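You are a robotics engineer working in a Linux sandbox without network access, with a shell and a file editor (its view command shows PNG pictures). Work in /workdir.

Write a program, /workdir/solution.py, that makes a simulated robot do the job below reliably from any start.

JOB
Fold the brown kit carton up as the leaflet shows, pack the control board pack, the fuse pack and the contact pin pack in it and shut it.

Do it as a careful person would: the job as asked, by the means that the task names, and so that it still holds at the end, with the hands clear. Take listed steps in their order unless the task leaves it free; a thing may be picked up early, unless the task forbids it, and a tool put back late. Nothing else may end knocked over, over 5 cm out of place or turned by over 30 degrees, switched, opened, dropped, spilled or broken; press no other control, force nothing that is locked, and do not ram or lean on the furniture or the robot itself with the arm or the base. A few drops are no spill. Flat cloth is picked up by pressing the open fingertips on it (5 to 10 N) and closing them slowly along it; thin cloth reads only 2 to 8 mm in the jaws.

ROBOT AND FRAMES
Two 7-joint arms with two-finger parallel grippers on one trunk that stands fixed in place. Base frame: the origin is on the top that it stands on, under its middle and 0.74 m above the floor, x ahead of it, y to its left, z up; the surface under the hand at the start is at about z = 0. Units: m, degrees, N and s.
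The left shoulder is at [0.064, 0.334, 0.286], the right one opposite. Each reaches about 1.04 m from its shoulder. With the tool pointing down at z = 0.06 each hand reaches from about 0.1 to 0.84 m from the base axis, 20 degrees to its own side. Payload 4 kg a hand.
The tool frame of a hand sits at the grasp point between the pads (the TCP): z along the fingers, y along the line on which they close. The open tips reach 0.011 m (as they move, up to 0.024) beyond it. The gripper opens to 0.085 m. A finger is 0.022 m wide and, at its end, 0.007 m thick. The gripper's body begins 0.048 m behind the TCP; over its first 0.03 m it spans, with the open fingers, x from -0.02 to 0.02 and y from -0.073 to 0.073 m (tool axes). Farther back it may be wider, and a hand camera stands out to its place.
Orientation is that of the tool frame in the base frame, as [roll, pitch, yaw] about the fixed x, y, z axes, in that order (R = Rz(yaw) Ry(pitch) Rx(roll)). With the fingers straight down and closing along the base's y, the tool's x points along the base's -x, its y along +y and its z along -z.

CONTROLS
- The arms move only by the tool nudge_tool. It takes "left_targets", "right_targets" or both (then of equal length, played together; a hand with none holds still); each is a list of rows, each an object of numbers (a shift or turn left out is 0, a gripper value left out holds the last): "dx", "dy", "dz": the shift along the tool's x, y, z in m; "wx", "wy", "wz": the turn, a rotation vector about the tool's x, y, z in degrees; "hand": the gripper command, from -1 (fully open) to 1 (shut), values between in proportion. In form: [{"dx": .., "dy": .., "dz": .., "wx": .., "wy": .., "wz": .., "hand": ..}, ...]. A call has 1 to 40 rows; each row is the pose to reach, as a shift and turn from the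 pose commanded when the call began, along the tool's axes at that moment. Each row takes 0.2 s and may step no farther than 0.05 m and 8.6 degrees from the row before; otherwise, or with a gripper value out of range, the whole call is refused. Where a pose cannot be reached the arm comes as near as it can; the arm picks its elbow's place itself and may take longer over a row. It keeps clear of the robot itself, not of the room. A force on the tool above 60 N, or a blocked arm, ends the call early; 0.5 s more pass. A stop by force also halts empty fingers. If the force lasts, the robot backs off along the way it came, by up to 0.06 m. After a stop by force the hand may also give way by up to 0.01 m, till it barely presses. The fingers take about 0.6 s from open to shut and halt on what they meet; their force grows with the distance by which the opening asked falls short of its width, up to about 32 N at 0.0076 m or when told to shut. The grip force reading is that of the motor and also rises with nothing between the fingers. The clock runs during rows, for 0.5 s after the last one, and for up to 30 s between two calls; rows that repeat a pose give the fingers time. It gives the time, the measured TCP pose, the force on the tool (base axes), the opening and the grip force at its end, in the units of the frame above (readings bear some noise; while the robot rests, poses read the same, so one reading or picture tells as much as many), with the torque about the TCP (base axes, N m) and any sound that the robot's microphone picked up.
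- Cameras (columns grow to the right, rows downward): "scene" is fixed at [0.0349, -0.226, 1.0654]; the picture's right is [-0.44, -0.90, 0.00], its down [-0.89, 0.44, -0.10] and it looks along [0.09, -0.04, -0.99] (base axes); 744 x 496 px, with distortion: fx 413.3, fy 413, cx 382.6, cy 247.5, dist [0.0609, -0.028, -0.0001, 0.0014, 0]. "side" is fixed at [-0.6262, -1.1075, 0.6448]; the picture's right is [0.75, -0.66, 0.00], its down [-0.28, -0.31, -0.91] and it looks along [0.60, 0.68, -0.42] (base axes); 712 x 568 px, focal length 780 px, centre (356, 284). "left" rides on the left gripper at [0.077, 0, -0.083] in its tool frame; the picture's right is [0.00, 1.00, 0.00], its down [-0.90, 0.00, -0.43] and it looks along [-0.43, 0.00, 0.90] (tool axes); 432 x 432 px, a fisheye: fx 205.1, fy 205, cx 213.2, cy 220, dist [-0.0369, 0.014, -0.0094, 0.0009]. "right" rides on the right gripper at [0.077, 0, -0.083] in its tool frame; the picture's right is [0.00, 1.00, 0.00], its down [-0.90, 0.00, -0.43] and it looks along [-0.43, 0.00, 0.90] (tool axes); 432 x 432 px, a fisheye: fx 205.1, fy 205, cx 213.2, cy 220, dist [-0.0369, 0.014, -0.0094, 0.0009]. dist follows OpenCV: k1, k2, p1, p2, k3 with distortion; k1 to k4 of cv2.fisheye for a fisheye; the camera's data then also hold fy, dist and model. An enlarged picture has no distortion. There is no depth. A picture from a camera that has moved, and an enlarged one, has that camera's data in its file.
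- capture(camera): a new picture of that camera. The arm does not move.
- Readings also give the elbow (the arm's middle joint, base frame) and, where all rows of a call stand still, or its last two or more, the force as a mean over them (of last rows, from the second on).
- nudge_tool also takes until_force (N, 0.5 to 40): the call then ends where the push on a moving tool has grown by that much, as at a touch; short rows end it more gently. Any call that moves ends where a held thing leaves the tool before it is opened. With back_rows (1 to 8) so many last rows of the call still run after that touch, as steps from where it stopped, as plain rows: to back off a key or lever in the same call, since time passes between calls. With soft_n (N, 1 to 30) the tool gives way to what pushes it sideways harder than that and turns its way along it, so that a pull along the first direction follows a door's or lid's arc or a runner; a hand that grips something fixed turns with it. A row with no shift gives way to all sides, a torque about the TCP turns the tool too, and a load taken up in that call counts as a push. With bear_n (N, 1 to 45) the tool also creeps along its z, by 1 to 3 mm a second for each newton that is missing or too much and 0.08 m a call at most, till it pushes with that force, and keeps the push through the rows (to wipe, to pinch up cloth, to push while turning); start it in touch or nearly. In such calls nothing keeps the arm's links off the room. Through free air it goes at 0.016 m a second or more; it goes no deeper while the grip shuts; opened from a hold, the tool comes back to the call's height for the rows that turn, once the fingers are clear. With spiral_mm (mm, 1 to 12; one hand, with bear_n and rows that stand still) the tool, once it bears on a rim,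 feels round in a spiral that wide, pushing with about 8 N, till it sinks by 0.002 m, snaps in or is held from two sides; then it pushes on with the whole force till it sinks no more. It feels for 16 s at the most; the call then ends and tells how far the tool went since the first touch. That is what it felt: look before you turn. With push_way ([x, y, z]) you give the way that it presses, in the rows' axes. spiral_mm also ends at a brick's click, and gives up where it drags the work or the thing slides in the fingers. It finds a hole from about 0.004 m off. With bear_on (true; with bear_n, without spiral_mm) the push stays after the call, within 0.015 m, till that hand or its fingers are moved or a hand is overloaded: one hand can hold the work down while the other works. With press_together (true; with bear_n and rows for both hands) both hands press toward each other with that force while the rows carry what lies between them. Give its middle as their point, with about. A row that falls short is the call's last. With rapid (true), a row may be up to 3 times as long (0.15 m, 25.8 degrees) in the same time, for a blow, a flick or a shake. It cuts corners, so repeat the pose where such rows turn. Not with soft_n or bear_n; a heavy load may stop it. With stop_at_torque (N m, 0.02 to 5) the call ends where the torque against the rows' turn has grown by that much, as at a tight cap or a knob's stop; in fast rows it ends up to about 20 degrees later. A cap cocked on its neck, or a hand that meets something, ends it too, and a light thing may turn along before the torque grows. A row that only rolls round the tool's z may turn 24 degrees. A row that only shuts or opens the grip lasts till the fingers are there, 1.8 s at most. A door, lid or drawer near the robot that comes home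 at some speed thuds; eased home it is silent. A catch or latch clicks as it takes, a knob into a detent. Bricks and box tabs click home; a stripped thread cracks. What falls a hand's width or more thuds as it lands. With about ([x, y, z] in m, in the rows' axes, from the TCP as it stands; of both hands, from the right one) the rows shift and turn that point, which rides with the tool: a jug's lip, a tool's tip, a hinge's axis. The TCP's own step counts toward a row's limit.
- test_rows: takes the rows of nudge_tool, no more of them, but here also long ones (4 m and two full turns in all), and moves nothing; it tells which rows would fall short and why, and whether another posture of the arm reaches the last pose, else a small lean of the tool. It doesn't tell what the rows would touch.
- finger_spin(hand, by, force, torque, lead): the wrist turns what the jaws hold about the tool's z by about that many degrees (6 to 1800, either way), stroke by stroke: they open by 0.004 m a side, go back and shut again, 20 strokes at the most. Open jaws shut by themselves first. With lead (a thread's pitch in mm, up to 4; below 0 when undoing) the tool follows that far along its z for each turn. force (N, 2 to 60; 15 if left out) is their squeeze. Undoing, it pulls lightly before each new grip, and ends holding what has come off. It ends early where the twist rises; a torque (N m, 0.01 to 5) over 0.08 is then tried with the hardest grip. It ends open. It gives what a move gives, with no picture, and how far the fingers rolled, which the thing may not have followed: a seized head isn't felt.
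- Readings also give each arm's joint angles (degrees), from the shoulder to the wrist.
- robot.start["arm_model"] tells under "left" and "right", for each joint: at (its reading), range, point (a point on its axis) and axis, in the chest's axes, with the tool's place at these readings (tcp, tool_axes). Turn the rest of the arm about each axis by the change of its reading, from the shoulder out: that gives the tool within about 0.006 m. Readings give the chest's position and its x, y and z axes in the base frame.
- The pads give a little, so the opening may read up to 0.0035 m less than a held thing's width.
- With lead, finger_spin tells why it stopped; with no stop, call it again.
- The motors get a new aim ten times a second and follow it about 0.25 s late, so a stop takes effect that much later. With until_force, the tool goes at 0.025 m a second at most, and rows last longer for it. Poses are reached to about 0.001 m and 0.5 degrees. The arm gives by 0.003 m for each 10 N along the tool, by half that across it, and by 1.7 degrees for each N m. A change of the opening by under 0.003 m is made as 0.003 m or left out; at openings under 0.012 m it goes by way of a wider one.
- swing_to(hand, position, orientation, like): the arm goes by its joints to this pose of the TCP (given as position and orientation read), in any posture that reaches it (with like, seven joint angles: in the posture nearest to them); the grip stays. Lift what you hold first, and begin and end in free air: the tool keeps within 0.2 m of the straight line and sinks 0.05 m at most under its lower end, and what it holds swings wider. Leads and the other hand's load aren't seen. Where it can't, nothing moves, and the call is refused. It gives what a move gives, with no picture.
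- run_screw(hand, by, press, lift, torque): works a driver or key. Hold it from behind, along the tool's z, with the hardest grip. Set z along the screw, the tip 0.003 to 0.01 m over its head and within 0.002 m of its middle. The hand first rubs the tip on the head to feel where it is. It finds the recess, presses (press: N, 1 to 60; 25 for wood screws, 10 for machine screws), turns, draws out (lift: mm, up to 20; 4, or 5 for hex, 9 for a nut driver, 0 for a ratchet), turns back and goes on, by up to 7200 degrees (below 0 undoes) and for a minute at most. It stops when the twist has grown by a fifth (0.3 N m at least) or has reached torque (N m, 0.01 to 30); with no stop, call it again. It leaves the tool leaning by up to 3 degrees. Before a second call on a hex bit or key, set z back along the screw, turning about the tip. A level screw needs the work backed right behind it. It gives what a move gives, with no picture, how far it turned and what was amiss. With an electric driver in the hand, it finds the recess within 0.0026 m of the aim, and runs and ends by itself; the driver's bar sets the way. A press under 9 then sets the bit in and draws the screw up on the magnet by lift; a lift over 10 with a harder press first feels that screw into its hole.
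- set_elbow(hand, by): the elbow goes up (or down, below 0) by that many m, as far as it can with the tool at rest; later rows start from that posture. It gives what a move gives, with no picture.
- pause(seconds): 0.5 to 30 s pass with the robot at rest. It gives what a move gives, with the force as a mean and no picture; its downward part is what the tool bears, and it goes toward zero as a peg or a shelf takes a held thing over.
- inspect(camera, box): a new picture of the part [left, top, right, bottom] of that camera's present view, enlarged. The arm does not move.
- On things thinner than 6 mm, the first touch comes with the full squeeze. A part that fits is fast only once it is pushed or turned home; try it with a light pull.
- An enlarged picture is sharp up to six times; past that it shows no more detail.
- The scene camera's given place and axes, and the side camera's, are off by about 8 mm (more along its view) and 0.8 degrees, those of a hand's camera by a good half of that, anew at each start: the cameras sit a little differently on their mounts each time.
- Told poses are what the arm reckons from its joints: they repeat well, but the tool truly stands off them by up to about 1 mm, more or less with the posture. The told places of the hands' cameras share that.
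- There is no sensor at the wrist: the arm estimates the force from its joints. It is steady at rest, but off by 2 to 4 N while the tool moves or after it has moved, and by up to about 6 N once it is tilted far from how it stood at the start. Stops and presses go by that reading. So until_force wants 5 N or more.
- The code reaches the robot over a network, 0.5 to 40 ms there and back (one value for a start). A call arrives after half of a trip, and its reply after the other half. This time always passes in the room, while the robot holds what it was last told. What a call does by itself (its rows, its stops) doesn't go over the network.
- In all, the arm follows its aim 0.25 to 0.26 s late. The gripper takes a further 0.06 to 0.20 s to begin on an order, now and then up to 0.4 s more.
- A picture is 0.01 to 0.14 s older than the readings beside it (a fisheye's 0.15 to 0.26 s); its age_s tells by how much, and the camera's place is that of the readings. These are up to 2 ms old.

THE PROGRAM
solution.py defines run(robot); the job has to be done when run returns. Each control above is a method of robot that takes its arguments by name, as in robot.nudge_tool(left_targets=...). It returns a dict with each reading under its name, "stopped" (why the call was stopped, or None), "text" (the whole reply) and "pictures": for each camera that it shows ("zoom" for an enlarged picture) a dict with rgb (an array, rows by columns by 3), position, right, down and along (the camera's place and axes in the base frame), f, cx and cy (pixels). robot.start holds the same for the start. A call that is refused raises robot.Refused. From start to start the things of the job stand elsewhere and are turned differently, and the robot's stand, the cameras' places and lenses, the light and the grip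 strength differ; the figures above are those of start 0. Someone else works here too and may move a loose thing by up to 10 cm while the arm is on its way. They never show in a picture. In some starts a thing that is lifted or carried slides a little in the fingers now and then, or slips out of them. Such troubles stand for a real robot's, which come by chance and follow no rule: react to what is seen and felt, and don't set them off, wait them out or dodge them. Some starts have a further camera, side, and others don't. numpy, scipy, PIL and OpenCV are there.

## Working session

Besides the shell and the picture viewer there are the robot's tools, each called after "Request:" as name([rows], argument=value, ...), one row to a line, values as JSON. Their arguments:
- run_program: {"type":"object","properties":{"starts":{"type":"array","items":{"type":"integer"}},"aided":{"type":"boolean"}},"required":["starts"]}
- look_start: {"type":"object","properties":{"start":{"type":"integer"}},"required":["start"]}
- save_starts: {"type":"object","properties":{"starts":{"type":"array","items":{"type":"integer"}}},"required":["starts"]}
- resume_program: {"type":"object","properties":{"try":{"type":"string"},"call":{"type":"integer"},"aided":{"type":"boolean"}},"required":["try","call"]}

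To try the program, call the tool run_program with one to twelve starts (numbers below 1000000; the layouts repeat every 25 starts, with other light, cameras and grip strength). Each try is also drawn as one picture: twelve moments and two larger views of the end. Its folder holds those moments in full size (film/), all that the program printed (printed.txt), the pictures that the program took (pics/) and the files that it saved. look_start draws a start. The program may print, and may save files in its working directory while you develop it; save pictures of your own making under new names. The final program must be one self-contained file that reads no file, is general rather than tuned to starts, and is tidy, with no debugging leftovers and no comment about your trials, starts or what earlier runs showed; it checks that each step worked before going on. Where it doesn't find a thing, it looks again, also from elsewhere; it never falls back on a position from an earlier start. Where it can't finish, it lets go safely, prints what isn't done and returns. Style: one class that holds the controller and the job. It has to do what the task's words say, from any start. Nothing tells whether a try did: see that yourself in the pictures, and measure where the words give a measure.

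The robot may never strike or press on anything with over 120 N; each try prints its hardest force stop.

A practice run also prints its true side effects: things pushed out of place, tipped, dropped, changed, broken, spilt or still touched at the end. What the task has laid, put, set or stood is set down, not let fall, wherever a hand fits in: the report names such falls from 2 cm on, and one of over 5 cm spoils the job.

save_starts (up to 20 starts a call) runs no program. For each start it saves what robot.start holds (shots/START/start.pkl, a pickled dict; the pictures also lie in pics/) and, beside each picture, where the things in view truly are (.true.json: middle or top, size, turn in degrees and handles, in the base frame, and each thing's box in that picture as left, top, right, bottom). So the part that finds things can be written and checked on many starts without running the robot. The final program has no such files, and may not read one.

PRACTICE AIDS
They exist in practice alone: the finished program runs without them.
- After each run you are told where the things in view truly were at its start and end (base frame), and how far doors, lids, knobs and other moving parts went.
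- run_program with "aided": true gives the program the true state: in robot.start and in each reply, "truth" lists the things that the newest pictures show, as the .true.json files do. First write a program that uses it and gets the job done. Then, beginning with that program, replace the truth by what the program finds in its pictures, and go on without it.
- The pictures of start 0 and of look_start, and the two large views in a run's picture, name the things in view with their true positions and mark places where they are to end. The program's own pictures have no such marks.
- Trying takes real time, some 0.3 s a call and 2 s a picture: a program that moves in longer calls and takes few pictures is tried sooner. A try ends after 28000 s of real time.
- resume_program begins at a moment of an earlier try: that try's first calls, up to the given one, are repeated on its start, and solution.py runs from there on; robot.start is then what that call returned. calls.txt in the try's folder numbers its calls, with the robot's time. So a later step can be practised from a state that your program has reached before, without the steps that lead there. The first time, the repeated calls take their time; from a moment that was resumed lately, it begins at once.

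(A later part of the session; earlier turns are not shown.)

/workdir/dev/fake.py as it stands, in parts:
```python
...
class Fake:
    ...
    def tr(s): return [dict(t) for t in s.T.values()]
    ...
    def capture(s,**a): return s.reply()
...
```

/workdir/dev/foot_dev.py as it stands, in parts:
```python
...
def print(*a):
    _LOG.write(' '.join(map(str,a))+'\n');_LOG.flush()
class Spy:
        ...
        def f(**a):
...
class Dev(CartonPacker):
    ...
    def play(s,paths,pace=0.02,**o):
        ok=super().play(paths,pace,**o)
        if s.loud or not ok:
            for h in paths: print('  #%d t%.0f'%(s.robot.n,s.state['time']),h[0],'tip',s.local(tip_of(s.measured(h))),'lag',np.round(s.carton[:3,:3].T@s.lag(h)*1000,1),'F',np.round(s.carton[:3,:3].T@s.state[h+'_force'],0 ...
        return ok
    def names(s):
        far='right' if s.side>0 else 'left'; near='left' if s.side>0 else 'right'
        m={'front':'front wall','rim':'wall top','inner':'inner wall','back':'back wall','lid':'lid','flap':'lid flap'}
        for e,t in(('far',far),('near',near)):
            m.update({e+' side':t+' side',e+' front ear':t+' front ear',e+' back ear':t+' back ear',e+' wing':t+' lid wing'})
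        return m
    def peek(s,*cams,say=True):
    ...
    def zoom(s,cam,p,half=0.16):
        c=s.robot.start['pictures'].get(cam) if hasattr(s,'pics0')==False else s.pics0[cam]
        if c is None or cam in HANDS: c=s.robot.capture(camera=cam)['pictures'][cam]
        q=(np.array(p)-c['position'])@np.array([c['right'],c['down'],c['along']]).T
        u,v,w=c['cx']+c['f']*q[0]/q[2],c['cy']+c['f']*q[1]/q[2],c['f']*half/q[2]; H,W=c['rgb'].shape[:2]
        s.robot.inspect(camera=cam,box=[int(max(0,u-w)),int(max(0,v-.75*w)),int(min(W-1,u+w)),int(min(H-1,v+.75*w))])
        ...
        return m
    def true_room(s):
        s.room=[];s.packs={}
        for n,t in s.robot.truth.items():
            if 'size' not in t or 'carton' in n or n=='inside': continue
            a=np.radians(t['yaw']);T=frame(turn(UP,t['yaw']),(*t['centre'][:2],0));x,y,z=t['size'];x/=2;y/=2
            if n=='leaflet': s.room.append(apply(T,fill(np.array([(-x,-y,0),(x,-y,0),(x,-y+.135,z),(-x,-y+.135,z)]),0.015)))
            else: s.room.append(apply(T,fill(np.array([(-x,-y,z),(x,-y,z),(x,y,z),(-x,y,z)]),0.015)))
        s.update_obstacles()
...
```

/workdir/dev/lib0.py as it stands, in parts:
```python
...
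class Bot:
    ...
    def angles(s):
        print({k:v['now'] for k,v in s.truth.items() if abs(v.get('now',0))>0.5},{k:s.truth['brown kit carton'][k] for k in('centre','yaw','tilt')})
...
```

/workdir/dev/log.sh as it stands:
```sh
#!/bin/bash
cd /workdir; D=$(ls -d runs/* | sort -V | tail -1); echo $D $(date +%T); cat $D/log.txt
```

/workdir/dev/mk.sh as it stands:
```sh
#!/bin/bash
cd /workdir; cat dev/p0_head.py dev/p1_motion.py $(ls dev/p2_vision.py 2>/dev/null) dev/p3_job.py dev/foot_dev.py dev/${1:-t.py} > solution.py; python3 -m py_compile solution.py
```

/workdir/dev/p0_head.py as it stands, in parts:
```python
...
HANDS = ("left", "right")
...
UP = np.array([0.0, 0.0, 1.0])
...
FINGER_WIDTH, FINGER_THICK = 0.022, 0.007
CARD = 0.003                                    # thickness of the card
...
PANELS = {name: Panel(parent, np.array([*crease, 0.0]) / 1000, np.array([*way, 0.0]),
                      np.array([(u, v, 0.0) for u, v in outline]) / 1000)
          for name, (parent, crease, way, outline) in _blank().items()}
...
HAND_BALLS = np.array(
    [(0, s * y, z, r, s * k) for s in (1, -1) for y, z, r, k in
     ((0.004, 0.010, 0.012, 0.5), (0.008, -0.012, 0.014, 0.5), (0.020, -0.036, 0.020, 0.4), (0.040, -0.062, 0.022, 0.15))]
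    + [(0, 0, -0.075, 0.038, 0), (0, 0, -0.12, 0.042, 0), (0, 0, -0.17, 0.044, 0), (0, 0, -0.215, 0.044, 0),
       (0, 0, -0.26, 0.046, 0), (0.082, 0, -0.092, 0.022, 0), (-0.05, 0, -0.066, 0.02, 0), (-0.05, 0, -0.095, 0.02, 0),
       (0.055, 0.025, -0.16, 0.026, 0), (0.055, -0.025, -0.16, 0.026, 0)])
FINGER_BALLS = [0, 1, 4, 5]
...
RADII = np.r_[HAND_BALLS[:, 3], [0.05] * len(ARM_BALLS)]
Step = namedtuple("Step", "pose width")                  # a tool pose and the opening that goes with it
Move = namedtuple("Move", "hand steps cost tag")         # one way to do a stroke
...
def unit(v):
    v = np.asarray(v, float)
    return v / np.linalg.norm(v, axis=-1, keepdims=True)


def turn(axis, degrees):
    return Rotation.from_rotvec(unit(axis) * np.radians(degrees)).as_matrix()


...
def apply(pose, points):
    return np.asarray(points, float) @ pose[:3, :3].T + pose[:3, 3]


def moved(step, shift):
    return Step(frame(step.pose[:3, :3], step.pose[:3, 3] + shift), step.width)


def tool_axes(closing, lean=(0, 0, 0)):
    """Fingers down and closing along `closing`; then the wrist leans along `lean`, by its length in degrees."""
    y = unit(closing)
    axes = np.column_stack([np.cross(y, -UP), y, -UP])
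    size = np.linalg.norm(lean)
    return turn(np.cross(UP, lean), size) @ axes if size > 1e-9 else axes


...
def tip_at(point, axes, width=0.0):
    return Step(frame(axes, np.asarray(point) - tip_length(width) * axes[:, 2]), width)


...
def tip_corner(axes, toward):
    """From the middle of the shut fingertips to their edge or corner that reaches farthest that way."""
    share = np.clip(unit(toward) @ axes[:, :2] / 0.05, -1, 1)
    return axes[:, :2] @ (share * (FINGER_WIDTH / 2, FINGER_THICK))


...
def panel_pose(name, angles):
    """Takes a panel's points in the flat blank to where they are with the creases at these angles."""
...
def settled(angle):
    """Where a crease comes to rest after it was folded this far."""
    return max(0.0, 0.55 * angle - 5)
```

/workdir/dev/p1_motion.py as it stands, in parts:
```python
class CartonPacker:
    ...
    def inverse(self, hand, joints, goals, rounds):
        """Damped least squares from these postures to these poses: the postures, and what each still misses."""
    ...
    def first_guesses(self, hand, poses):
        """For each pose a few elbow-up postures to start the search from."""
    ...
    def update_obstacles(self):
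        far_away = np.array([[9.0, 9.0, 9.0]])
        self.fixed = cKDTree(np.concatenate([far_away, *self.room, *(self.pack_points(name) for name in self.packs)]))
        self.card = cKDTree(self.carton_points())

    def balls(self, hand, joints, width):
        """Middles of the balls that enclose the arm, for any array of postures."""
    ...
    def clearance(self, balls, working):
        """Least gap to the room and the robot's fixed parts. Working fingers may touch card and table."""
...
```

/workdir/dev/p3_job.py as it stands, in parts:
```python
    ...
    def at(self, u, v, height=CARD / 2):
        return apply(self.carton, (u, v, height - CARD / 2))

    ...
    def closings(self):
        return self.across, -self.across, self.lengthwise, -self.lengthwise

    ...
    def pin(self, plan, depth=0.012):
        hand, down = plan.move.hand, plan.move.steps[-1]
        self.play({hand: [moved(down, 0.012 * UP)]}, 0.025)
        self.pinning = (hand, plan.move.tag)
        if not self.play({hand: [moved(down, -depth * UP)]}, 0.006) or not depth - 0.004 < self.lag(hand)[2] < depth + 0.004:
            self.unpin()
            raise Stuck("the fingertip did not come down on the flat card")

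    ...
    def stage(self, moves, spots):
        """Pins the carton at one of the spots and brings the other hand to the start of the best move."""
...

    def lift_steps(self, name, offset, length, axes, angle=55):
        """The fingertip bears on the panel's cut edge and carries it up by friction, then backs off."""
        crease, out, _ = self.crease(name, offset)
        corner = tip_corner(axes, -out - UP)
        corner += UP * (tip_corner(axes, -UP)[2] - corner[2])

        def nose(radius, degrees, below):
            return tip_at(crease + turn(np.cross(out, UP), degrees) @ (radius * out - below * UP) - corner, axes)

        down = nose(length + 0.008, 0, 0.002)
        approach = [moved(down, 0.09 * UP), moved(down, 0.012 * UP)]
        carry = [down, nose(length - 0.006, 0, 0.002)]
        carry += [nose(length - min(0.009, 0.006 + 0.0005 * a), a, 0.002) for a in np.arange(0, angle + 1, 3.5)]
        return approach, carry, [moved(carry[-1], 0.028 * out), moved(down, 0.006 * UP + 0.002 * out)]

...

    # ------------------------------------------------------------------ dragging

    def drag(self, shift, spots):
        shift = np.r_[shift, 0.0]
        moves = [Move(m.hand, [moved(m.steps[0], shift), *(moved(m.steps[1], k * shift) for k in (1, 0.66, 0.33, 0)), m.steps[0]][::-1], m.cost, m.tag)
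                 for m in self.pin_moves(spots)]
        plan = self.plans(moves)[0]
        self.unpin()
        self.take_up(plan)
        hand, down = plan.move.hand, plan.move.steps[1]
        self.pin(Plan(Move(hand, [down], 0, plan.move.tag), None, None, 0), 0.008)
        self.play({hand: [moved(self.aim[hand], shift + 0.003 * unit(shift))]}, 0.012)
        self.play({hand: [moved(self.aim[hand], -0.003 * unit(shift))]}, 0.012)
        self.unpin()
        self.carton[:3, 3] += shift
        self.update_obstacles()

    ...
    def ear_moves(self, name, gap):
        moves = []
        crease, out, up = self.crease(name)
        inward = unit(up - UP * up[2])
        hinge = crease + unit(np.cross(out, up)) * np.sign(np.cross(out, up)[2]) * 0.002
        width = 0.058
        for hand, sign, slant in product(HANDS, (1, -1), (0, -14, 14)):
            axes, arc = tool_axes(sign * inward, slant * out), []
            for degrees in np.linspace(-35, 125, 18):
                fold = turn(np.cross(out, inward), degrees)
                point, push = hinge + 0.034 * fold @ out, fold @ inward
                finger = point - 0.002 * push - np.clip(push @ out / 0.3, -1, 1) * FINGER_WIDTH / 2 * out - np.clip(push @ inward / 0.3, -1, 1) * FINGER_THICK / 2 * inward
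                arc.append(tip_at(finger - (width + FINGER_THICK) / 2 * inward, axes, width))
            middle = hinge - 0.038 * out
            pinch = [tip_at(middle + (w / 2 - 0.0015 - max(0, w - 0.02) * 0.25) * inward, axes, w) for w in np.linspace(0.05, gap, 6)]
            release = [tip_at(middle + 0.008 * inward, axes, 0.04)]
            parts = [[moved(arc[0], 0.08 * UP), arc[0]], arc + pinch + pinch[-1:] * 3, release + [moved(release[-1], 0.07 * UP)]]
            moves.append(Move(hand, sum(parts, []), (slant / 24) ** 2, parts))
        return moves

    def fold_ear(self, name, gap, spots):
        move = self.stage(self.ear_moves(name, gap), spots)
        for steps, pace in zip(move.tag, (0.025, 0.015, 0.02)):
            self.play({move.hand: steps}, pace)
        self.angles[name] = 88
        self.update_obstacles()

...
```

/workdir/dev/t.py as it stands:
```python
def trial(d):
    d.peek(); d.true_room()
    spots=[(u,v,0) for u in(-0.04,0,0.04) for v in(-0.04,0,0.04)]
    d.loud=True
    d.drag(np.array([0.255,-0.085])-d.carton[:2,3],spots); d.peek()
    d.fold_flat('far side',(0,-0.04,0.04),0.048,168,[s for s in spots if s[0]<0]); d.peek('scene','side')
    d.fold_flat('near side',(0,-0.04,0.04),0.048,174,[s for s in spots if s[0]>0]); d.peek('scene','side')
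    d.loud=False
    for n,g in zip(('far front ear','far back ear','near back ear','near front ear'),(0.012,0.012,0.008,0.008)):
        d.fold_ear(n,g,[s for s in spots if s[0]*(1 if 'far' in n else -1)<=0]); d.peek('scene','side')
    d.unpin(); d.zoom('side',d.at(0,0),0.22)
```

```bash
cd /workdir
python3 - <<'E'
p='dev/p3_job.py';s=open(p).read()
i=s.index("    def lift_steps(");j=s.index("    # ------------------------------------------------------------------ dragging")
s=s[:i]+'''    def nose_at(self, point, out, axes):
        """The shut fingertips with their lower front edge at this point, facing against `out`."""
        corner = tip_corner(axes, -out - UP)
        return tip_at(point - corner - UP * (tip_corner(axes, -UP)[2] - corner[2]), axes)

    def lift_strokes(self, crease, out, length, axes, arc):
        """The fingertips bear on a panel's cut edge and carry it up by friction: a short lift, then the arc."""
        def nose(radius, degrees):
            return self.nose_at(crease + turn(np.cross(out, UP), degrees) @ (radius * out - 0.002 * UP), out, axes)

        down, touch = nose(length + 0.008, 0), nose(length - 0.007, 0)
        short = [nose(length - min(0.009, 0.007 + 0.0004 * a), a) for a in np.arange(4, 41, 4)]
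        return [([moved(down, 0.09 * UP), moved(down, 0.012 * UP)], 0.025), ([down, touch], 0.005), (short, 0.006),
                ([moved(short[-1], 0.026 * out), moved(down, 0.01 * UP), down, touch], 0.008),
                ([self.nose_at(point, out, axes) for point in arc], 0.008)]

    def fold_moves(self, name, offsets, length, angle):
        moves = []
        for offset, hand, closing, slant in product(offsets, HANDS, self.closings(), (0, -12, 12, -24, 24)):
            crease, out, up = self.crease(name, offset)
            axes = tool_axes(closing, slant * np.cross(out, up))
            arc = [crease + turn(np.cross(out, up), a) @ ((length - 0.009) * out - CARD / 2 * up)
                   for a in np.linspace(6, angle, int(angle / 6))]
            strokes = self.lift_strokes(crease, out, length, axes, arc)
            back = strokes[-1][0][:int(len(arc) * 0.45):-2]
            strokes.append((back + [moved(back[-1], 0.06 * UP)], 0.02))
            moves.append(Move(hand, sum((steps for steps, _ in strokes), []), 5 * abs(offset) + (slant / 16) ** 2, strokes))
        return moves

    def perform(self, move):
        for steps, pace in move.tag:
            self.play({move.hand: steps}, pace)

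    def fold_flat(self, name, offsets, length, angle, spots):
        self.perform(self.stage(self.fold_moves(name, offsets, length, angle), spots))
        self.angles[name] = settled(angle)
        self.update_obstacles()

    # ------------------------------------------------------------------ the front wall

    def on_inner_wall(self, wall, roll, reach, offset=0.0):
        """A point on the inner wall's outer face with the front wall and the roll at these angles."""
        pose = self.carton @ panel_pose("inner", {"front": wall, "rim": roll / 2, "inner": roll / 2})
        return apply(pose, PANELS["inner"].crease + (offset, -reach, -CARD / 2))

    def curl_moves(self):
        moves, out = [], -self.lengthwise
        for hand, closing, slant in product(HANDS, self.closings(), (0, -12, 12)):
            axes = tool_axes(closing, slant * self.across)
            arc = [self.on_inner_wall(55 * k ** 1.5, 60 * k, 0.036) for k in np.linspace(0.08, 1, 12)]
            strokes = self.lift_strokes(self.at(0, -0.128), out, 0.0482, axes, arc)
            last = strokes[-1][0][-1]
            strokes.append(([moved(last, 0.07 * out), moved(last, 0.07 * out + 0.04 * UP)], 0.02))
            moves.append(Move(hand, sum((steps for steps, _ in strokes), []), (slant / 16) ** 2, strokes))
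        return moves

    def roll_moves(self):
        moves, out = [], -self.lengthwise
        for hand, sign, slant in product(HANDS, (1, -1), (0, -12, 12)):
            def grip(wall, roll, reach, lean, width, back):
                axes = tool_axes(sign * out, lean * out + slant * self.across * lean / 20)
                outward = sign * axes[:, 1]
                return tip_at(self.on_inner_wall(wall, roll, reach) + (width / 2 + back) * outward, axes, width)

            rise = [grip(18 + 74 * k, 16 + 54 * k, 0.033, 20, 0.044, FINGER_THICK) for k in np.linspace(0, 1, 10)]
            start = moved(rise[0], 0.025 * out)
            over = [grip(92, 100, 0.032, 12, 0.041, 0), grip(90, 130, 0.032, 0, 0.033, 0), grip(90, 160, 0.034, 0, 0.021, 0)]
            axes = over[-1].pose[:3, :3]
            squeeze = [tip_at(self.at(0, -0.0735, 0.016), axes, width) for width in (0.016, 0, 0, 0, 0)]
            free = tip_at(self.at(0, -0.0735, 0.016), axes, 0.035)
            strokes = [([moved(start, 0.07 * UP), start], 0.025), (rise, 0.01), (over[:1], 0.006), (over[1:2], 0.006), (over[2:], 0.006),
                       (squeeze, 0.006), ([free] * 3 + [moved(free, 0.085 * UP)], 0.02)]
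            moves.append(Move(hand, sum((steps for steps, _ in strokes), []), (slant / 16) ** 2, strokes))
        return moves

'''+s[j:]
s=s.replace('''            parts = [[moved(arc[0], 0.08 * UP), arc[0]], arc + pinch + pinch[-1:] * 3, release + [moved(release[-1], 0.07 * UP)]]
            moves.append(Move(hand, sum(parts, []), (slant / 24) ** 2, parts))''','''            strokes = [([moved(arc[0], 0.08 * UP), arc[0]], 0.025), (arc + pinch + pinch[-1:] * 3, 0.015),
                       (release + [moved(release[-1], 0.07 * UP)], 0.02)]
            moves.append(Move(hand, sum((steps for steps, _ in strokes), []), (slant / 24) ** 2, strokes))''')
s=s.replace('''        move = self.stage(self.ear_moves(name, gap), spots)
        for steps, pace in zip(move.tag, (0.025, 0.015, 0.02)):
            self.play({move.hand: steps}, pace)
''','''        self.perform(self.stage(self.ear_moves(name, gap), spots))
''')
s=s.replace("moved(self.aim[hand], shift + 0.003 * unit(shift))]}, 0.012)","moved(self.aim[hand], shift + 0.003 * unit(shift))]}, 0.005)")
open(p,'w').write(s)
open('dev/t.py','w').write('''def trial(d):
    d.peek(); d.true_room()
    spots=[(u,v,0) for u in(-0.04,0,0.04) for v in(-0.04,0,0.04)]
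    d.loud=True
    d.drag(np.array([0.255,-0.085])-d.carton[:2,3],spots); d.peek()
    d.fold_flat('far side',(0,-0.04,0.04),0.048,144,[s for s in spots if s[0]<0]); d.peek('scene','side')
    d.fold_flat('near side',(0,-0.04,0.04),0.048,144,[s for s in spots if s[0]>0]); d.peek('scene','side')
    d.loud=False
    for n,g in zip(('far front ear','far back ear','near back ear','near front ear'),(0.012,0.012,0.009,0.009)):
        d.fold_ear(n,g,[s for s in spots if s[0]*(1 if 'far' in n else -1)<=0]); d.peek('scene','side')
    d.loud=True
    back=[(u,v,0) for u in(-0.04,0,0.04) for v in(0.02,0.045)]
    d.zoom('side',d.at(0,0),0.22)
    d.perform(d.stage(d.curl_moves(),back)); d.peek('scene','side'); d.zoom('side',d.at(0,0),0.22)
''')
E
dev/mk.sh; time python3 dev/fake.py 5 | cut -c1-200 | grep -v ' tip '
```

```text
#1 t0 TRUE [ 0.2236 -0.1342] -3.1 {}
#13 stage right [0.0, 0.0, -1.0, 1.0, -0.0, 0.0] [ 32.  30.  -2. 107.   2.  43.  51.] pin ('left', (-0.04, -0.04)) [0.28, 0.0, -0.96, -0.0, 1.0, -0.0] F [0, 0, 0] 2s
#24 stage left [0.0, 0.0, -1.0, 0.0, 1.0, 0.0] [ 83.  28.  -2. 110.   2.  42.  97.] pin ('right', (0.04, 0.04)) [-0.19, -0.19, -0.96, 1.0, -0.0, -0.0] F [0, 0, 0] 1s
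#36 stage right [0.0, 0.0, -1.0, 1.0, -0.0, 0.0] [ 18.  24.  -6. 115.   4.  41.  60.] pin ('left', (-0.04, 0.04)) [0.19, -0.19, -0.96, 0.0, 1.0, -0.0] F [0, 0, 0] 2s
#46 stage right [0.0, 0.0, -1.0, 1.0, -0.0, 0.0] [ 35.  35. -11.  94.   8.  51.  37.] pin ('left', (-0.04, -0.04)) [0.28, 0.0, -0.96, -0.0, 1.0, -0.0] F [0, 0, 0] 2s
STUCK the two hands cannot both reach the carton
real	0m14.253s
user	0m14.880s
sys	0m1.946s
```

```bash
cd /workdir && sed -i 's/    d.drag(np.array(\[0.255,-0.085\])-d.carton\[:2,3\],spots); d.peek()/    for k in range(2): d.drag(np.array([0.25,-0.01])-d.carton[:2,3]+1e-3,spots); d.peek()\n    d.true_room()/' dev/t.py && dev/mk.sh; time python3 dev/fake.py 5 | cut -c1-200 | grep -v ' tip '
```

```text
#1 t0 TRUE [ 0.2236 -0.1342] -3.1 {}
#19 stage right [0.0, 0.0, -1.0, 1.0, -0.0, 0.0] [42. 34.  0. 99. -0. 47. 45.] pin ('left', (-0.04, -0.04)) [0.19, 0.19, -0.96, -0.0, 1.0, 0.0] F [0, 0, 0] 2s
#33 stage right [-0.0, -0.21, -0.98, 0.0, 1.0, -0.0] [ 84.  31.  -0. 106.   1.  55.  92.] pin ('left', (0.04, 0)) [-0.19, -0.19, -0.96, -1.0, 0.0, 0.0] F [0, 0, 0] 2s
#45 stage left [0.0, 0.0, -1.0, -1.0, 0.0, 0.0] [53. 42.  2. 78. -1. 59. 42.] pin ('right', (-0.04, 0.04)) [0.28, 0.0, -0.96, 0.0, 1.0, -0.0] F [0, 0, 0] 2s
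#56 stage right [0.0, 0.0, -1.0, 1.0, -0.0, 0.0] [ 43.  41. -10.  83.   8.  57.  32.] pin ('left', (-0.04, -0.04)) [0.19, 0.19, -0.96, -1.0, 0.0, -0.0] F [0, 0, 0] 2s
#65 stage right [0.0, 0.0, -1.0, 1.0, -0.0, 0.0] [ 82.  28.  -3. 107.   2.  45.   1.] pin ('left', (0.04, -0.04)) [-0.19, 0.19, -0.96, -1.0, -0.0, 0.0] F [0, 0, 0] 2s
#75 stage left [0.0, 0.0, -1.0, -1.0, 0.0, 0.0] [ 82.  28.  -4. 107.   3.  45.   5.] pin ('right', (0.04, 0.04)) [-0.19, -0.19, -0.96, 1.0, -0.0, -0.0] F [0, 0, 0] 2s
#85 stage right [-0.21, -0.0, -0.98, 0.0, -1.0, 0.0] [ 20.  16.  -9. 134.  -6.  40. -27.] pin ('left', (0, 0.045)) [-0.0, 0.0, -1.0, -1.0, -0.0, 0.0] F [0, 0, 0] 2s
real	0m22.637s
user	0m23.896s
sys	0m2.768s
```

Request:
run_program(starts=[5], aided=true)

```text
start 5: the program ran to its end; ended at 226 s after 153 calls; force stops 0; side effects: kit is still touched; picture: runs/017_start5/film.png
truly, at the start (base frame, m): brown kit carton middle [0.224, -0.134, 0.002], turned -3.0 degrees; control board pack middle [0.197, 0.263, 0.01], turned 39.0 degrees; brown kit carton inside top [0.224, -0.132, 0.003], turned -3.0 degrees; fuse pack middle [0.318, 0.268, 0.009], turned -61.0 degrees; contact pin pack middle [0.278, -0.442, 0.009], turned 5.0 degrees; brown kit carton right lid wing middle [0.34, 0.059, 0.002], turned to 0.0 degrees (shut 90.0, open 0.0); brown kit carton right back ear middle [0.344, -0.04, 0.002], turned to 0.0 degrees (shut 90.0, open 0.0); brown kit carton right front ear middle [0.333, -0.243, 0.002], turned to -0.0 degrees (shut 90.0, open 0.0); brown kit carton right side middle [0.339, -0.14, 0.002], turned to 0.0 degrees (shut 90.0, open 0.0); brown kit carton lid middle [0.234, 0.062, 0.002], turned to 0.0 degrees (shut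 90.0, open 0.0); brown kit carton back wall middle [0.229, -0.034, 0.002], turned to -0.0 degrees (shut 90.0, open 0.0); brown kit carton lid flap middle [0.239, 0.153, 0.002], turned to 0.0 degrees (shut 90.0, open 0.0); brown kit carton inner wall middle [0.215, -0.289, 0.002], turned to 0.0 degrees (shut 90.0, open 0.0); brown kit carton wall top middle [0.217, -0.262, 0.002], turned to -0.0 degrees (shut 90.0, open 0.0); brown kit carton front wall middle [0.218, -0.235, 0.002], turned to -0.0 degrees (shut 90.0, open 0.0); brown kit carton left lid wing middle [0.129, 0.071, 0.002], turned to 0.0 degrees (shut 90.0, open 0.0)
truly, at the end (base frame, m): brown kit carton middle [0.255, -0.019, 0.001], turned 3.0 degrees; control board pack middle [0.198, 0.315, 0.01], turned 3.0 degrees; brown kit carton inside top [0.255, -0.017, 0.003], turned 3.0 degrees; fuse pack middle [0.335, 0.287, 0.009], turned -65.0 degrees; contact pin pack middle [0.278, -0.442, 0.009], turned 5.0 degrees; brown kit carton back wall middle [0.25, 0.082, 0.001], turned to 0.2 degrees (shut 90.0, open 0.0); brown kit carton left back ear middle [0.173, 0.05, 0.035], turned to 91.0 degrees (shut 90.0, open 0.0); brown kit carton right back ear middle [0.331, 0.058, 0.036], turned to 91.5 degrees (shut 90.0, open 0.0); brown kit carton inner wall middle [0.262, -0.163, 0.037], turned to 7.4 degrees (shut 90.0, open 0.0); brown kit carton left side middle [0.152, -0.024, 0.023], turned to 62.6 degrees (shut 90.0, open 0.0); brown kit carton right side middle [0.358, -0.014, 0.022], turned to 60.1 degrees (shut 90.0, open 0.0); brown kit carton wall top middle [0.261, -0.144, 0.019], turned to 19.0 degrees (shut 90.0, open 0.0); brown kit carton left front ear middle [0.182, -0.095, 0.036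], turned to 91.9 degrees (shut 90.0, open 0.0); brown kit carton right front ear middle [0.336, -0.087, 0.037], turned to 91.5 degrees (shut 90.0, open 0.0); brown kit carton front wall middle [0.26, -0.118, 0.009], turned to 18.2 degrees (shut 90.0, open 0.0); brown kit carton lid middle [0.245, 0.177, 0.002], turned to -0.2 degrees (shut 90.0, open 0.0)
truly, parts that move: brown kit carton right lid wing turns from 90 (shut) to 0 (open) degrees: 0 at the start, 0 to 0.1 on the way, 0.1 at the end; brown kit carton right back ear turns from 90 (shut) to 0 (open) degrees: 0 at the start, -2.6 to 172 on the way, 91.5 at the end; brown kit carton right front ear turns from 90 (shut) to 0 (open) degrees: -0 at the start, -2.6 to 172 on the way, 91.5 at the end; brown kit carton right side turns from 90 (shut) to 0 (open) degrees: 0 at the start, 0 to 136.2 on the way, 60.1 at the end; brown kit carton lid turns from 90 (shut) to 0 (open) degrees: 0 at the start, -0.2 to 0 on the way, -0.2 at the end; brown kit carton back wall turns from 90 (shut) to 0 (open) degrees: -0 at the start, -0 to 0.2 on the way, 0.2 at the end; brown kit carton lid flap turns from 90 (shut) to 0 (open) degrees: 0 at the start, 0 to 0 on the way, 0 at the end; brown kit carton inner wall turns from 90 (shut) to 0 (open) degrees: 0 at the start, 0 to 20.6 on the way, 7.4 at the end
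```

```bash
cd /workdir && dev/log.sh | uniq | cut -c1-250
```

```text
runs/017_start5 08:52:27
#1 t0 TRUE [ 0.2236 -0.1342] -3.1 {}
  #4 t10 l tip [39.8 40.1 14.8] lag [-0.2  0.1 -0.2] F [ 1. -0.  0.] w 0.0 
  #5 t11 l tip [40.1 40.1  2.8] lag [0.  0.1 7.8] F [-1.  5. 17.] w 0.0 
  #6 t17 l tip [ 62.6 162.8   2.9] lag [ 1.5 -6.3  7.9] F [-0. -6. 16.] w 0.0 
  #7 t18 l tip [ 62.6 162.9   2.8] lag [ 2.  -3.4  7.8] F [ 0. -2. 17.] w 0.0 
  #8 t19 l tip [ 60.9 166.8  90.8] lag [0.4 0.3 0.8] F [ 0. -1.  1.] w 0.0 
#9 t19 TRUE [ 0.2558 -0.031 ] 3.2 {}
  #11 t28 l tip [39.8  0.4 15.2] lag [-0.1  0.4  0.2] F [-0. -0. -0.] w 0.0 
  #12 t29 l tip [40.3  0.3  2.8] lag [0.3 0.4 7.8] F [-3.  3. 18.] w 0.0 
  #13 t31 l tip [37.8 17.9  3. ] lag [ 1.7 -6.9  8. ] F [ 0. -6. 14.] w 0.0 
  #14 t32 l tip [37.7 17.8  2.9] lag [ 1.2 -4.1  7.9] F [ 0. -2. 16.] w 0.0 
  #15 t33 l tip [36.5 22.9 90.7] lag [0.1 0.7 0.7] F [ 0. -0. -0.] w 0.0 
#16 t33 TRUE [ 0.2538 -0.0198] 3.8 {}
  #20 t44 l tip [-40.   39.9  14.4] lag [ 0.1 -0.1 -0.6] F [ 0. -0.  1.] w 0.0 
  #21 t45 l tip [-39.8  39.9   2.7] lag [ 0.2 -0.1 11.7] F [-1.  5. 31.] w 0.0 
#21 stage right [0.0, 0.0, -1.0, 1.0, -0.0, 0.0] [ 36.  32.  -4. 102.   3.  46.  53.] pin ('left', (-0.04, 0.04)) [0.0, 0.0, -1.0, -0.0, 1.0, -0.0] F [-1.2, 5.4, 30.7] 14s
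  #22 t47 r tip [154.1 -40.   11.3] lag [-0.3  0.1 -0.2] F [2. 1. 0.] w 0.0 
  #23 t48 r tip [145.  -40.4   0.3] lag [ 5.2 -0.4  0.8] F [ 9.  1. -1.] w 0.0 
  #24 t51 r tip [130.1 -40.2  24.7] lag [ 0.5 -0.2 -0.3] F [ 0.  0. -0.] w 0.0 
  #25 t53 r tip [149.3 -40.7   2.5] lag [ 9.4 -0.8  3. ] F [13. -2.  1.] w 0.0 
  #26 t59 r tip [ 69.1 -39.4  28.1] lag [1.2 0.5 2.5] F [ 4. -0.  5.] w 0.0 
  #27 t61 r tip [112.  -39.9  98.2] lag [0.  0.1 0.1] F [ 1.  1. -1.] w 0.0 
#29 t61 TRUE [ 0.2526 -0.0212] 3.2 {'far side': 69.3, 'far front ear': -1.0, 'far back ear': -1.0}
  #30 t65 l tip [-39.4  40.8  91. ] lag [-0.2 -0.   1. ] F [ 0. -1.  0.] w 0.0 
  #34 t70 r tip [ 33.2 -10.8  18.4] lag [-0.1 -0.1 -0.2] F [ 1.  1. -0.] w 0.0 
  #35 t72 r tip [ 32.7 -10.8   4.8] lag [-0.6 -0.2 10.2] F [-4. -2. 24.] w 0.0 
#35 stage left [0.0, 0.0, -1.0, -0.0, 1.0, 0.0] [ 83.  28.  -2. 111.   1.  41.  91.] pin ('right', (0.04, 0)) [-0.19, -0.19, -0.96, 1.0, -0.0, -0.0] F [-3.9, -2.2, 24.2] 12s
  #36 t73 l tip [-158.4  -39.4   10.8] lag [ 0.1  0.6 -0.7] F [0. 0. 1.] w 0.0 
  #37 t75 l tip [-148.3  -40.2    0.4] lag [-4.6 -0.2  0.9] F [-9. -0.  3.] w 0.0 
  #38 t78 l tip [-133.5  -40.4   24.7] lag [ 0.1 -0.4 -0.3] F [1. 0. 0.] w 0.0 
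  #39 t80 l tip [-145.8  -40.2    0.3] lag [-2.2 -0.2  0.8] F [-6.  0.  4.] w 0.0 
  #40 t85 l tip [-72.9 -39.9  27.7] lag [-1.1  0.1  2.1] F [-3.  2.  7.] w 0.0 
  #41 t88 l tip [-115.7  -39.8   98.2] lag [0.3 0.2 0.1] F [ 1.  0. -0.] w 0.0 
#43 t88 TRUE [ 0.2566 -0.0192] 3.9 {'far side': 69.2, 'far front ear': -1.0, 'far back ear': -1.0, 'near side': 68.8, 'near front ear': -1.2, 'near back ear': -1.2}
#50 stage right [0.0, 0.0, -1.0, 1.0, -0.0, 0.0] [ 29.  29.  -5. 105.   4.  46.  58.] pin ('left', (-0.04, 0.04)) [0.0, 0.0, -1.0, -0.0, 1.0, 0.0] F [-3.0, 4.9, 30.7] 15s
#55 t108 TRUE [ 0.2558 -0.0202] 3.8 {'far side': 62.3, 'far front ear': 91.7, 'far back ear': -1.0, 'near side': 68.8, 'near front ear': -1.2, 'near back ear': -1.2}
#62 stage right [0.0, 0.0, -1.0, 1.0, -0.0, 0.0] [49. 41. -1. 82.  1. 57. 44.] pin ('left', (-0.04, -0.04)) [0.28, -0.0, -0.96, -0.0, 1.0, -0.0] F [-1.4, 7.0, 30.3] 14s
#67 t129 TRUE [ 0.2558 -0.0204] 3.9 {'far side': 60.1, 'far front ear': 91.6, 'far back ear': 91.7, 'near side': 68.8, 'near front ear': -1.2, 'near back ear': -1.2}
  REFUSED swing_to left it found no way there; nothing moved
#78 stage right [0.0, -0.24, -0.97, 1.0, -0.0, 0.0] [89. 34.  3. 98.  0. 62.  8.] pin ('left', (0.04, 0)) [-0.28, -0.0, -0.96, -1.0, -0.0, 0.0] F [-2.1, 5.8, 23.1] 29s
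#83 t162 TRUE [ 0.2558 -0.0208] 3.8 {'far side': 60.1, 'far front ear': 91.6, 'far back ear': 91.5, 'near side': 62.9, 'near front ear': -1.1, 'near back ear': 91.2}
  REFUSED swing_to right it found no way there; nothing moved
#93 stage left [0.0, 0.0, -1.0, -1.0, -0.0, 0.0] [ 83.  32.  -3. 101.   2.  48.  -0.] pin ('right', (0.04, 0.04)) [-0.19, 0.19, -0.96, 1.0, 0.0, -0.0] F [-2.4, -4.0, 23.1] 32s
#98 t195 TRUE [ 0.2554 -0.0204] 3.6 {'far side': 60.1, 'far front ear': 91.6, 'far back ear': 91.5, 'near side': 62.6, 'near front ear': 92.1, 'near back ear': 91.1}
  #100 t198 r tip [33.7 50.1 89.8] lag [ 0.1 -0.2 -0.2] F [ 1. -1. -2.] w 0.0 
  REFUSED swing_to left it found no way there; nothing moved
  #107 t209 l tip [-0.3 45.4 14.5] lag [-0.2  0.3 -0.5] F [0. 0. 1.] w 0.0 
  #108 t210 l tip [-0.1 45.2  2.7] lag [-0.1  0.2 11.7] F [-3.  4. 30.] w 0.0 
#108 stage right [-0.21, 0.0, -0.98, 1.0, -0.0, -0.0] [ 13.  19. -13. 130.  -0.  43.  68.] pin ('left', (0, 0.045)) [-0.0, -0.0, -1.0, 0.0, -1.0, 0.0] F [-3.5, 4.0, 29.9] 23s
  #109 t212 r tip [  -7.2 -195.1   12.5] lag [-0.2  0.2 -0.5] F [-0.  1.  1.] w 0.0 
  #110 t214 r tip [  -8.1 -187.6    1.4] lag [-1.1 -7.   0.4] F [  2. -17.   1.] w 0.0 
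  #111 t216 r tip [  -9.2 -178.5   28.3] lag [-2.1 -7.8  1.6] F [  0. -16.   6.] w 0.0 
  #112 t219 r tip [  -7.1 -186.3    1. ] lag [-0.2 -5.8  0.1] F [  3. -16.   0.] w 0.0 
  #113 t224 r tip [  -7.  -102.6   82.6] lag [-0.1 -0.5  0.6] F [ 0. -2.  3.] w 0.0 
  #114 t225 r tip [  -6.8 -171.8  122.3] lag [0.  0.1 0.3] F [ 0.  1. -1.] w 0.0 
#116 t225 TRUE [ 0.2548 -0.0186] 2.9 {'front': 18.2, 'rim': 19.0, 'inner': 7.4, 'far side': 60.1, 'far front ear': 91.5, 'far back ear': 91.5, 'near side': 62.6, 'near front ear': 91.9, 'near back ear': 91.0}
```

```bash
cd /workdir && tail -3 runs/017_start5/calls.txt; ls runs/017_start5/pics | grep zoom
```

```text
115 225.4 s capture
116 225.5 s capture
117 225.5 s inspect
147_zoom.json
147_zoom.png
179_zoom.json
179_zoom.png
```

View /workdir/runs/017_start5/pics/179_zoom.png

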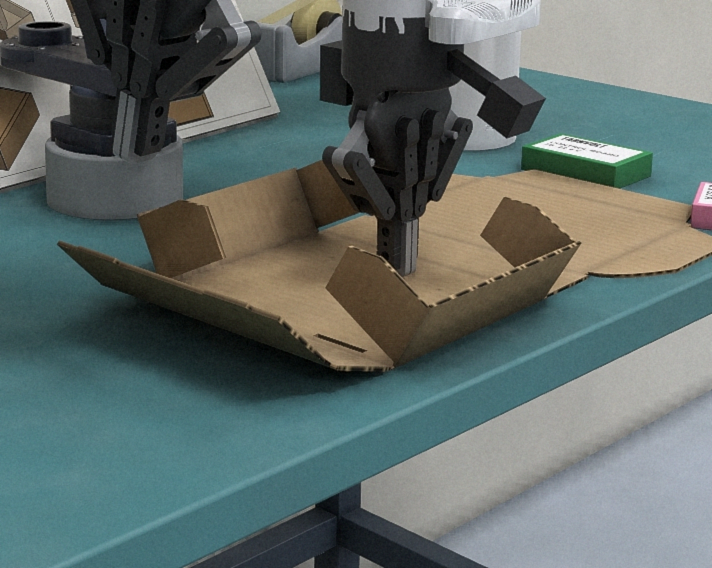

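```bash
cd /workdir && python3 - <<'E'
p='dev/foot_dev.py';s=open(p).read()
s=s.replace("    def true_room(s):",'''    def resume(s,pin=None,lag=0.0117):
        s.pics0={c:s.robot.capture(camera=c)['pictures'][c] for c in('side','scene')}
        s.peek('scene','side'); s.true_room()
        for h in HANDS:
            if s.aim[h].width<0.002: s.aim[h]=Step(s.aim[h].pose,0.0)
        if pin: s.pinning=pin; s.aim[pin[0]]=moved(s.aim[pin[0]],-lag*UP)
    watch=None
    def perform(s,move):
        for steps,pace in move.tag:
            s.play({move.hand:steps},pace)
            if s.watch is not None: s.zoom('side',*s.watch); print('     ',{k:s.robot.fresh[n]['now'] for k,n in s.names().items() if n in s.robot.fresh and abs(s.robot.fresh[n]['now'])>0.6})
    def true_room(s):''')
open(p,'w').write(s)
open('dev/t.py','w').write('''def trial(d):
    d.resume(('left',(0,0.045))); d.loud=True
    back=[(u,v,0) for u in(-0.04,0,0.04) for v in(0.02,0.045)]
    m=d.stage(d.roll_moves(),back); d.watch=(d.at(0,-0.06,0.03),0.16); d.perform(m); d.peek('scene','side')
''')
E
dev/mk.sh; cat dev/sheet.py
```

```text
import pickle,sys,numpy as np,cv2
from PIL import Image,ImageDraw
def sheet(ids,cam,out,cols=3,sc=0.7):
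    ims=[]
    for i in ids:
        d=pickle.load(open(f'shots/{i}/start.pkl','rb'))
        if cam not in d['pictures']: continue
        im=Image.fromarray(d['pictures'][cam]['rgb']); im=im.resize((int(im.width*sc),int(im.height*sc)),Image.LANCZOS)
        ImageDraw.Draw(im).text((5,5),str(i),fill=(255,0,0),font_size=24); ims.append(im)
    w=max(i.width for i in ims);h=max(i.height for i in ims)
    S=Image.new('RGB',(w*cols,h*((len(ims)+cols-1)//cols)))
    for k,im in enumerate(ims): S.paste(im,(k%cols*w,k//cols*h))
    S.save(out)
if __name__=='__main__':
    sheet(range(0,12),'scene','dev/s1.png')
    sheet(range(12,20),'scene','dev/s2.png')
```

Request:
resume_program(try="runs/017_start5", call=117, aided=true)

```text
start 5: the program ran to its end; ended at 225 s after 4 calls; force stops 0; side effects: kit is still touched; picture: runs/018_start5/film.png
truly, at the start (base frame, m): brown kit carton middle [0.224, -0.134, 0.002], turned -3.0 degrees; control board pack middle [0.197, 0.263, 0.01], turned 39.0 degrees; brown kit carton inside top [0.224, -0.132, 0.003], turned -3.0 degrees; fuse pack middle [0.318, 0.268, 0.009], turned -61.0 degrees; contact pin pack middle [0.278, -0.442, 0.009], turned 5.0 degrees; brown kit carton right lid wing middle [0.34, 0.059, 0.002], turned to 0.0 degrees (shut 90.0, open 0.0); brown kit carton right back ear middle [0.344, -0.04, 0.002], turned to 0.0 degrees (shut 90.0, open 0.0); brown kit carton right front ear middle [0.333, -0.243, 0.002], turned to -0.0 degrees (shut 90.0, open 0.0); brown kit carton right side middle [0.339, -0.14, 0.002], turned to 0.0 degrees (shut 90.0, open 0.0); brown kit carton lid middle [0.234, 0.062, 0.002], turned to 0.0 degrees (shut 90.0, open 0.0); brown kit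 carton back wall middle [0.229, -0.034, 0.002], turned to -0.0 degrees (shut 90.0, open 0.0); brown kit carton lid flap middle [0.239, 0.153, 0.002], turned to 0.0 degrees (shut 90.0, open 0.0); brown kit carton inner wall middle [0.215, -0.289, 0.002], turned to 0.0 degrees (shut 90.0, open 0.0); brown kit carton wall top middle [0.217, -0.262, 0.002], turned to -0.0 degrees (shut 90.0, open 0.0); brown kit carton front wall middle [0.218, -0.235, 0.002], turned to -0.0 degrees (shut 90.0, open 0.0); brown kit carton left lid wing middle [0.129, 0.071, 0.002], turned to 0.0 degrees (shut 90.0, open 0.0)
truly, at the end (base frame, m): brown kit carton middle [0.255, -0.019, 0.001], turned 3.0 degrees; control board pack middle [0.198, 0.314, 0.01], turned 3.0 degrees; brown kit carton inside top [0.255, -0.017, 0.003], turned 3.0 degrees; fuse pack middle [0.334, 0.286, 0.009], turned -65.0 degrees; contact pin pack middle [0.278, -0.442, 0.009], turned 5.0 degrees; brown kit carton back wall middle [0.25, 0.082, 0.001], turned to 0.2 degrees (shut 90.0, open 0.0); brown kit carton left back ear middle [0.173, 0.05, 0.035], turned to 91.0 degrees (shut 90.0, open 0.0); brown kit carton right back ear middle [0.331, 0.058, 0.036], turned to 91.5 degrees (shut 90.0, open 0.0); brown kit carton left side middle [0.152, -0.024, 0.023], turned to 62.2 degrees (shut 90.0, open 0.0); brown kit carton inner wall middle [0.263, -0.163, 0.037], turned to 7.1 degrees (shut 90.0, open 0.0); brown kit carton right side middle [0.359, -0.013, 0.022], turned to 60.1 degrees (shut 90.0, open 0.0); brown kit carton wall top middle [0.262, -0.144, 0.018], turned to 20.9 degrees (shut 90.0, open 0.0); brown kit carton left front ear middle [0.182, -0.095, 0.036], turned to 91.7 degrees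 (shut 90.0, open 0.0); brown kit carton right front ear middle [0.337, -0.087, 0.037], turned to 91.5 degrees (shut 90.0, open 0.0); brown kit carton front wall middle [0.26, -0.118, 0.009], turned to 17.2 degrees (shut 90.0, open 0.0); brown kit carton lid middle [0.245, 0.177, 0.002], turned to -0.1 degrees (shut 90.0, open 0.0)
truly, parts that move: brown kit carton right lid wing turns from 90 (shut) to 0 (open) degrees: 0 at the start, 0 to 0.1 on the way, 0.1 at the end; brown kit carton right back ear turns from 90 (shut) to 0 (open) degrees: 0 at the start, -2.6 to 172 on the way, 91.5 at the end; brown kit carton right front ear turns from 90 (shut) to 0 (open) degrees: -0 at the start, -2.6 to 172 on the way, 91.5 at the end; brown kit carton right side turns from 90 (shut) to 0 (open) degrees: 0 at the start, 0 to 136.2 on the way, 60.1 at the end; brown kit carton lid turns from 90 (shut) to 0 (open) degrees: 0 at the start, -0.1 to 0 on the way, -0.1 at the end; brown kit carton back wall turns from 90 (shut) to 0 (open) degrees: -0 at the start, -0 to 0.2 on the way, 0.2 at the end; brown kit carton lid flap turns from 90 (shut) to 0 (open) degrees: 0 at the start, 0 to 0 on the way, 0 at the end; brown kit carton inner wall turns from 90 (shut) to 0 (open) degrees: 0 at the start, 0 to 19.8 on the way, 7.1 at the end
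```

```bash
cd /workdir && dev/log.sh | uniq | cut -c1-300
```

```text
runs/018_start5 08:59:23
#4 t225 TRUE [ 0.255  -0.0186] 2.9 {'front': 17.2, 'rim': 20.9, 'inner': 7.1, 'far side': 60.1, 'far front ear': 91.5, 'far back ear': 91.5, 'near side': 62.2, 'near front ear': 91.7, 'near back ear': 91.0}
STUCK the two hands cannot both reach the carton
```

```bash
cd /workdir && cat > dev/why.py <<'E'
from fake import *
def setup(i,xy=None,yaw=None,angles=None):
    d=G['Dev'](Fake(i)); d.peek(say=False); d.true_room()
    if yaw is not None: d.carton[:3,:3]=turn(UP,yaw-d.yaw)@d.carton[:3,:3]
    if xy is not None: d.carton[:2,3]=xy
    d.angles=dict(angles or {}); d.update_obstacles(); return d
def why(d,moves,n=12):
    for m in moves[:n]:
        st=[m.steps[int(round(k))] for k in np.linspace(0,len(m.steps)-1,min(12,len(m.steps)))]
        P=np.array([s.pose for s in st]); q=d.first_guesses(m.hand,P[:1])[0]; tr=[];ms=[]
        for k in range(len(st)):
            q,miss=d.inverse(m.hand,q,np.repeat(P[k:k+1],len(q),0),5 if k else 18); tr.append(q); a=d.arms[m.hand]
            ms.append((miss<0.002)&(np.minimum(q-a['low'],a['high']-q).min(1)>np.radians(3)))
        ok=np.all(ms,0); tr=np.array(tr).transpose(1,0,2)
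        if not ok.any(): print(m.hand,round(m.cost,2),'IK',np.sum(ms,1)); continue
        b=d.balls(m.hand,tr[ok],np.array([s.width for s in st])); f=d.clearance(b,True); k=f.min(1).argmax(); j=f[k].argmin(); B=b[k,j]
        card=np.minimum(d.card.query(B)[0],B[:,2])-RADII+0.012; card[FINGER_BALLS]=1
        mo=(np.linalg.norm(B[:,None]-d.mounts[:,:3],axis=2)-d.mounts[:,3]).min(1)-RADII; mo[len(HAND_BALLS)]=1; fx=d.fixed.query(B)[0]-RADII
        print(m.hand,round(m.cost,2),'free %.0f'%(f[k,j]*1e3),'step',j,'card %.0f b%d mount %.0f b%d fixed %.0f'%(card.min()*1e3,card.argmin(),mo.min()*1e3,mo.argmin(),fx.min()*1e3))
TRAY={'far side':60,'near side':60,**{e+' '+k+' ear':90 for e in('far','near') for k in('front','back')}}
E
cat > /tmp/a.py <<'E'
import sys; sys.path.insert(0,'/workdir/dev')
from why import *
d=setup(5,(0.255,-0.0186),2.9,{**TRAY,'front':17,'rim':20,'inner':7})
why(d,d.roll_moves())
E
python3 /tmp/a.py
```

```text
left 0.0 free 36 step 10 card 36 b14 mount 76 b19 fixed 262
left 0.56 free 32 step 1 card 34 b6 mount 32 b27 fixed 144
left 0.56 IK [ 0 10 10 10 10 10 10 10 10 10 10 10]
left 0.0 free 36 step 10 card 36 b14 mount 76 b19 fixed 262
left 0.56 free 31 step 0 card 107 b2 mount 31 b17 fixed 166
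left 0.56 IK [0 5 5 5 5 5 5 5 5 5 5 5]
right 0.0 IK [ 0  0  0  0  0  0 10 10 10 10 10 10]
right 0.56 IK [ 0  0  0  0  0  0 10 10 10 10 10 10]
right 0.56 free 34 step 1 card 34 b6 mount 74 b19 fixed 143
right 0.0 IK [0 0 0 0 0 0 5 6 6 6 6 5]
right 0.56 IK [ 0  0  0  0  0  0 10 10 10 10 10 10]
right 0.56 free 34 step 1 card 34 b2 mount 76 b19 fixed 143
```

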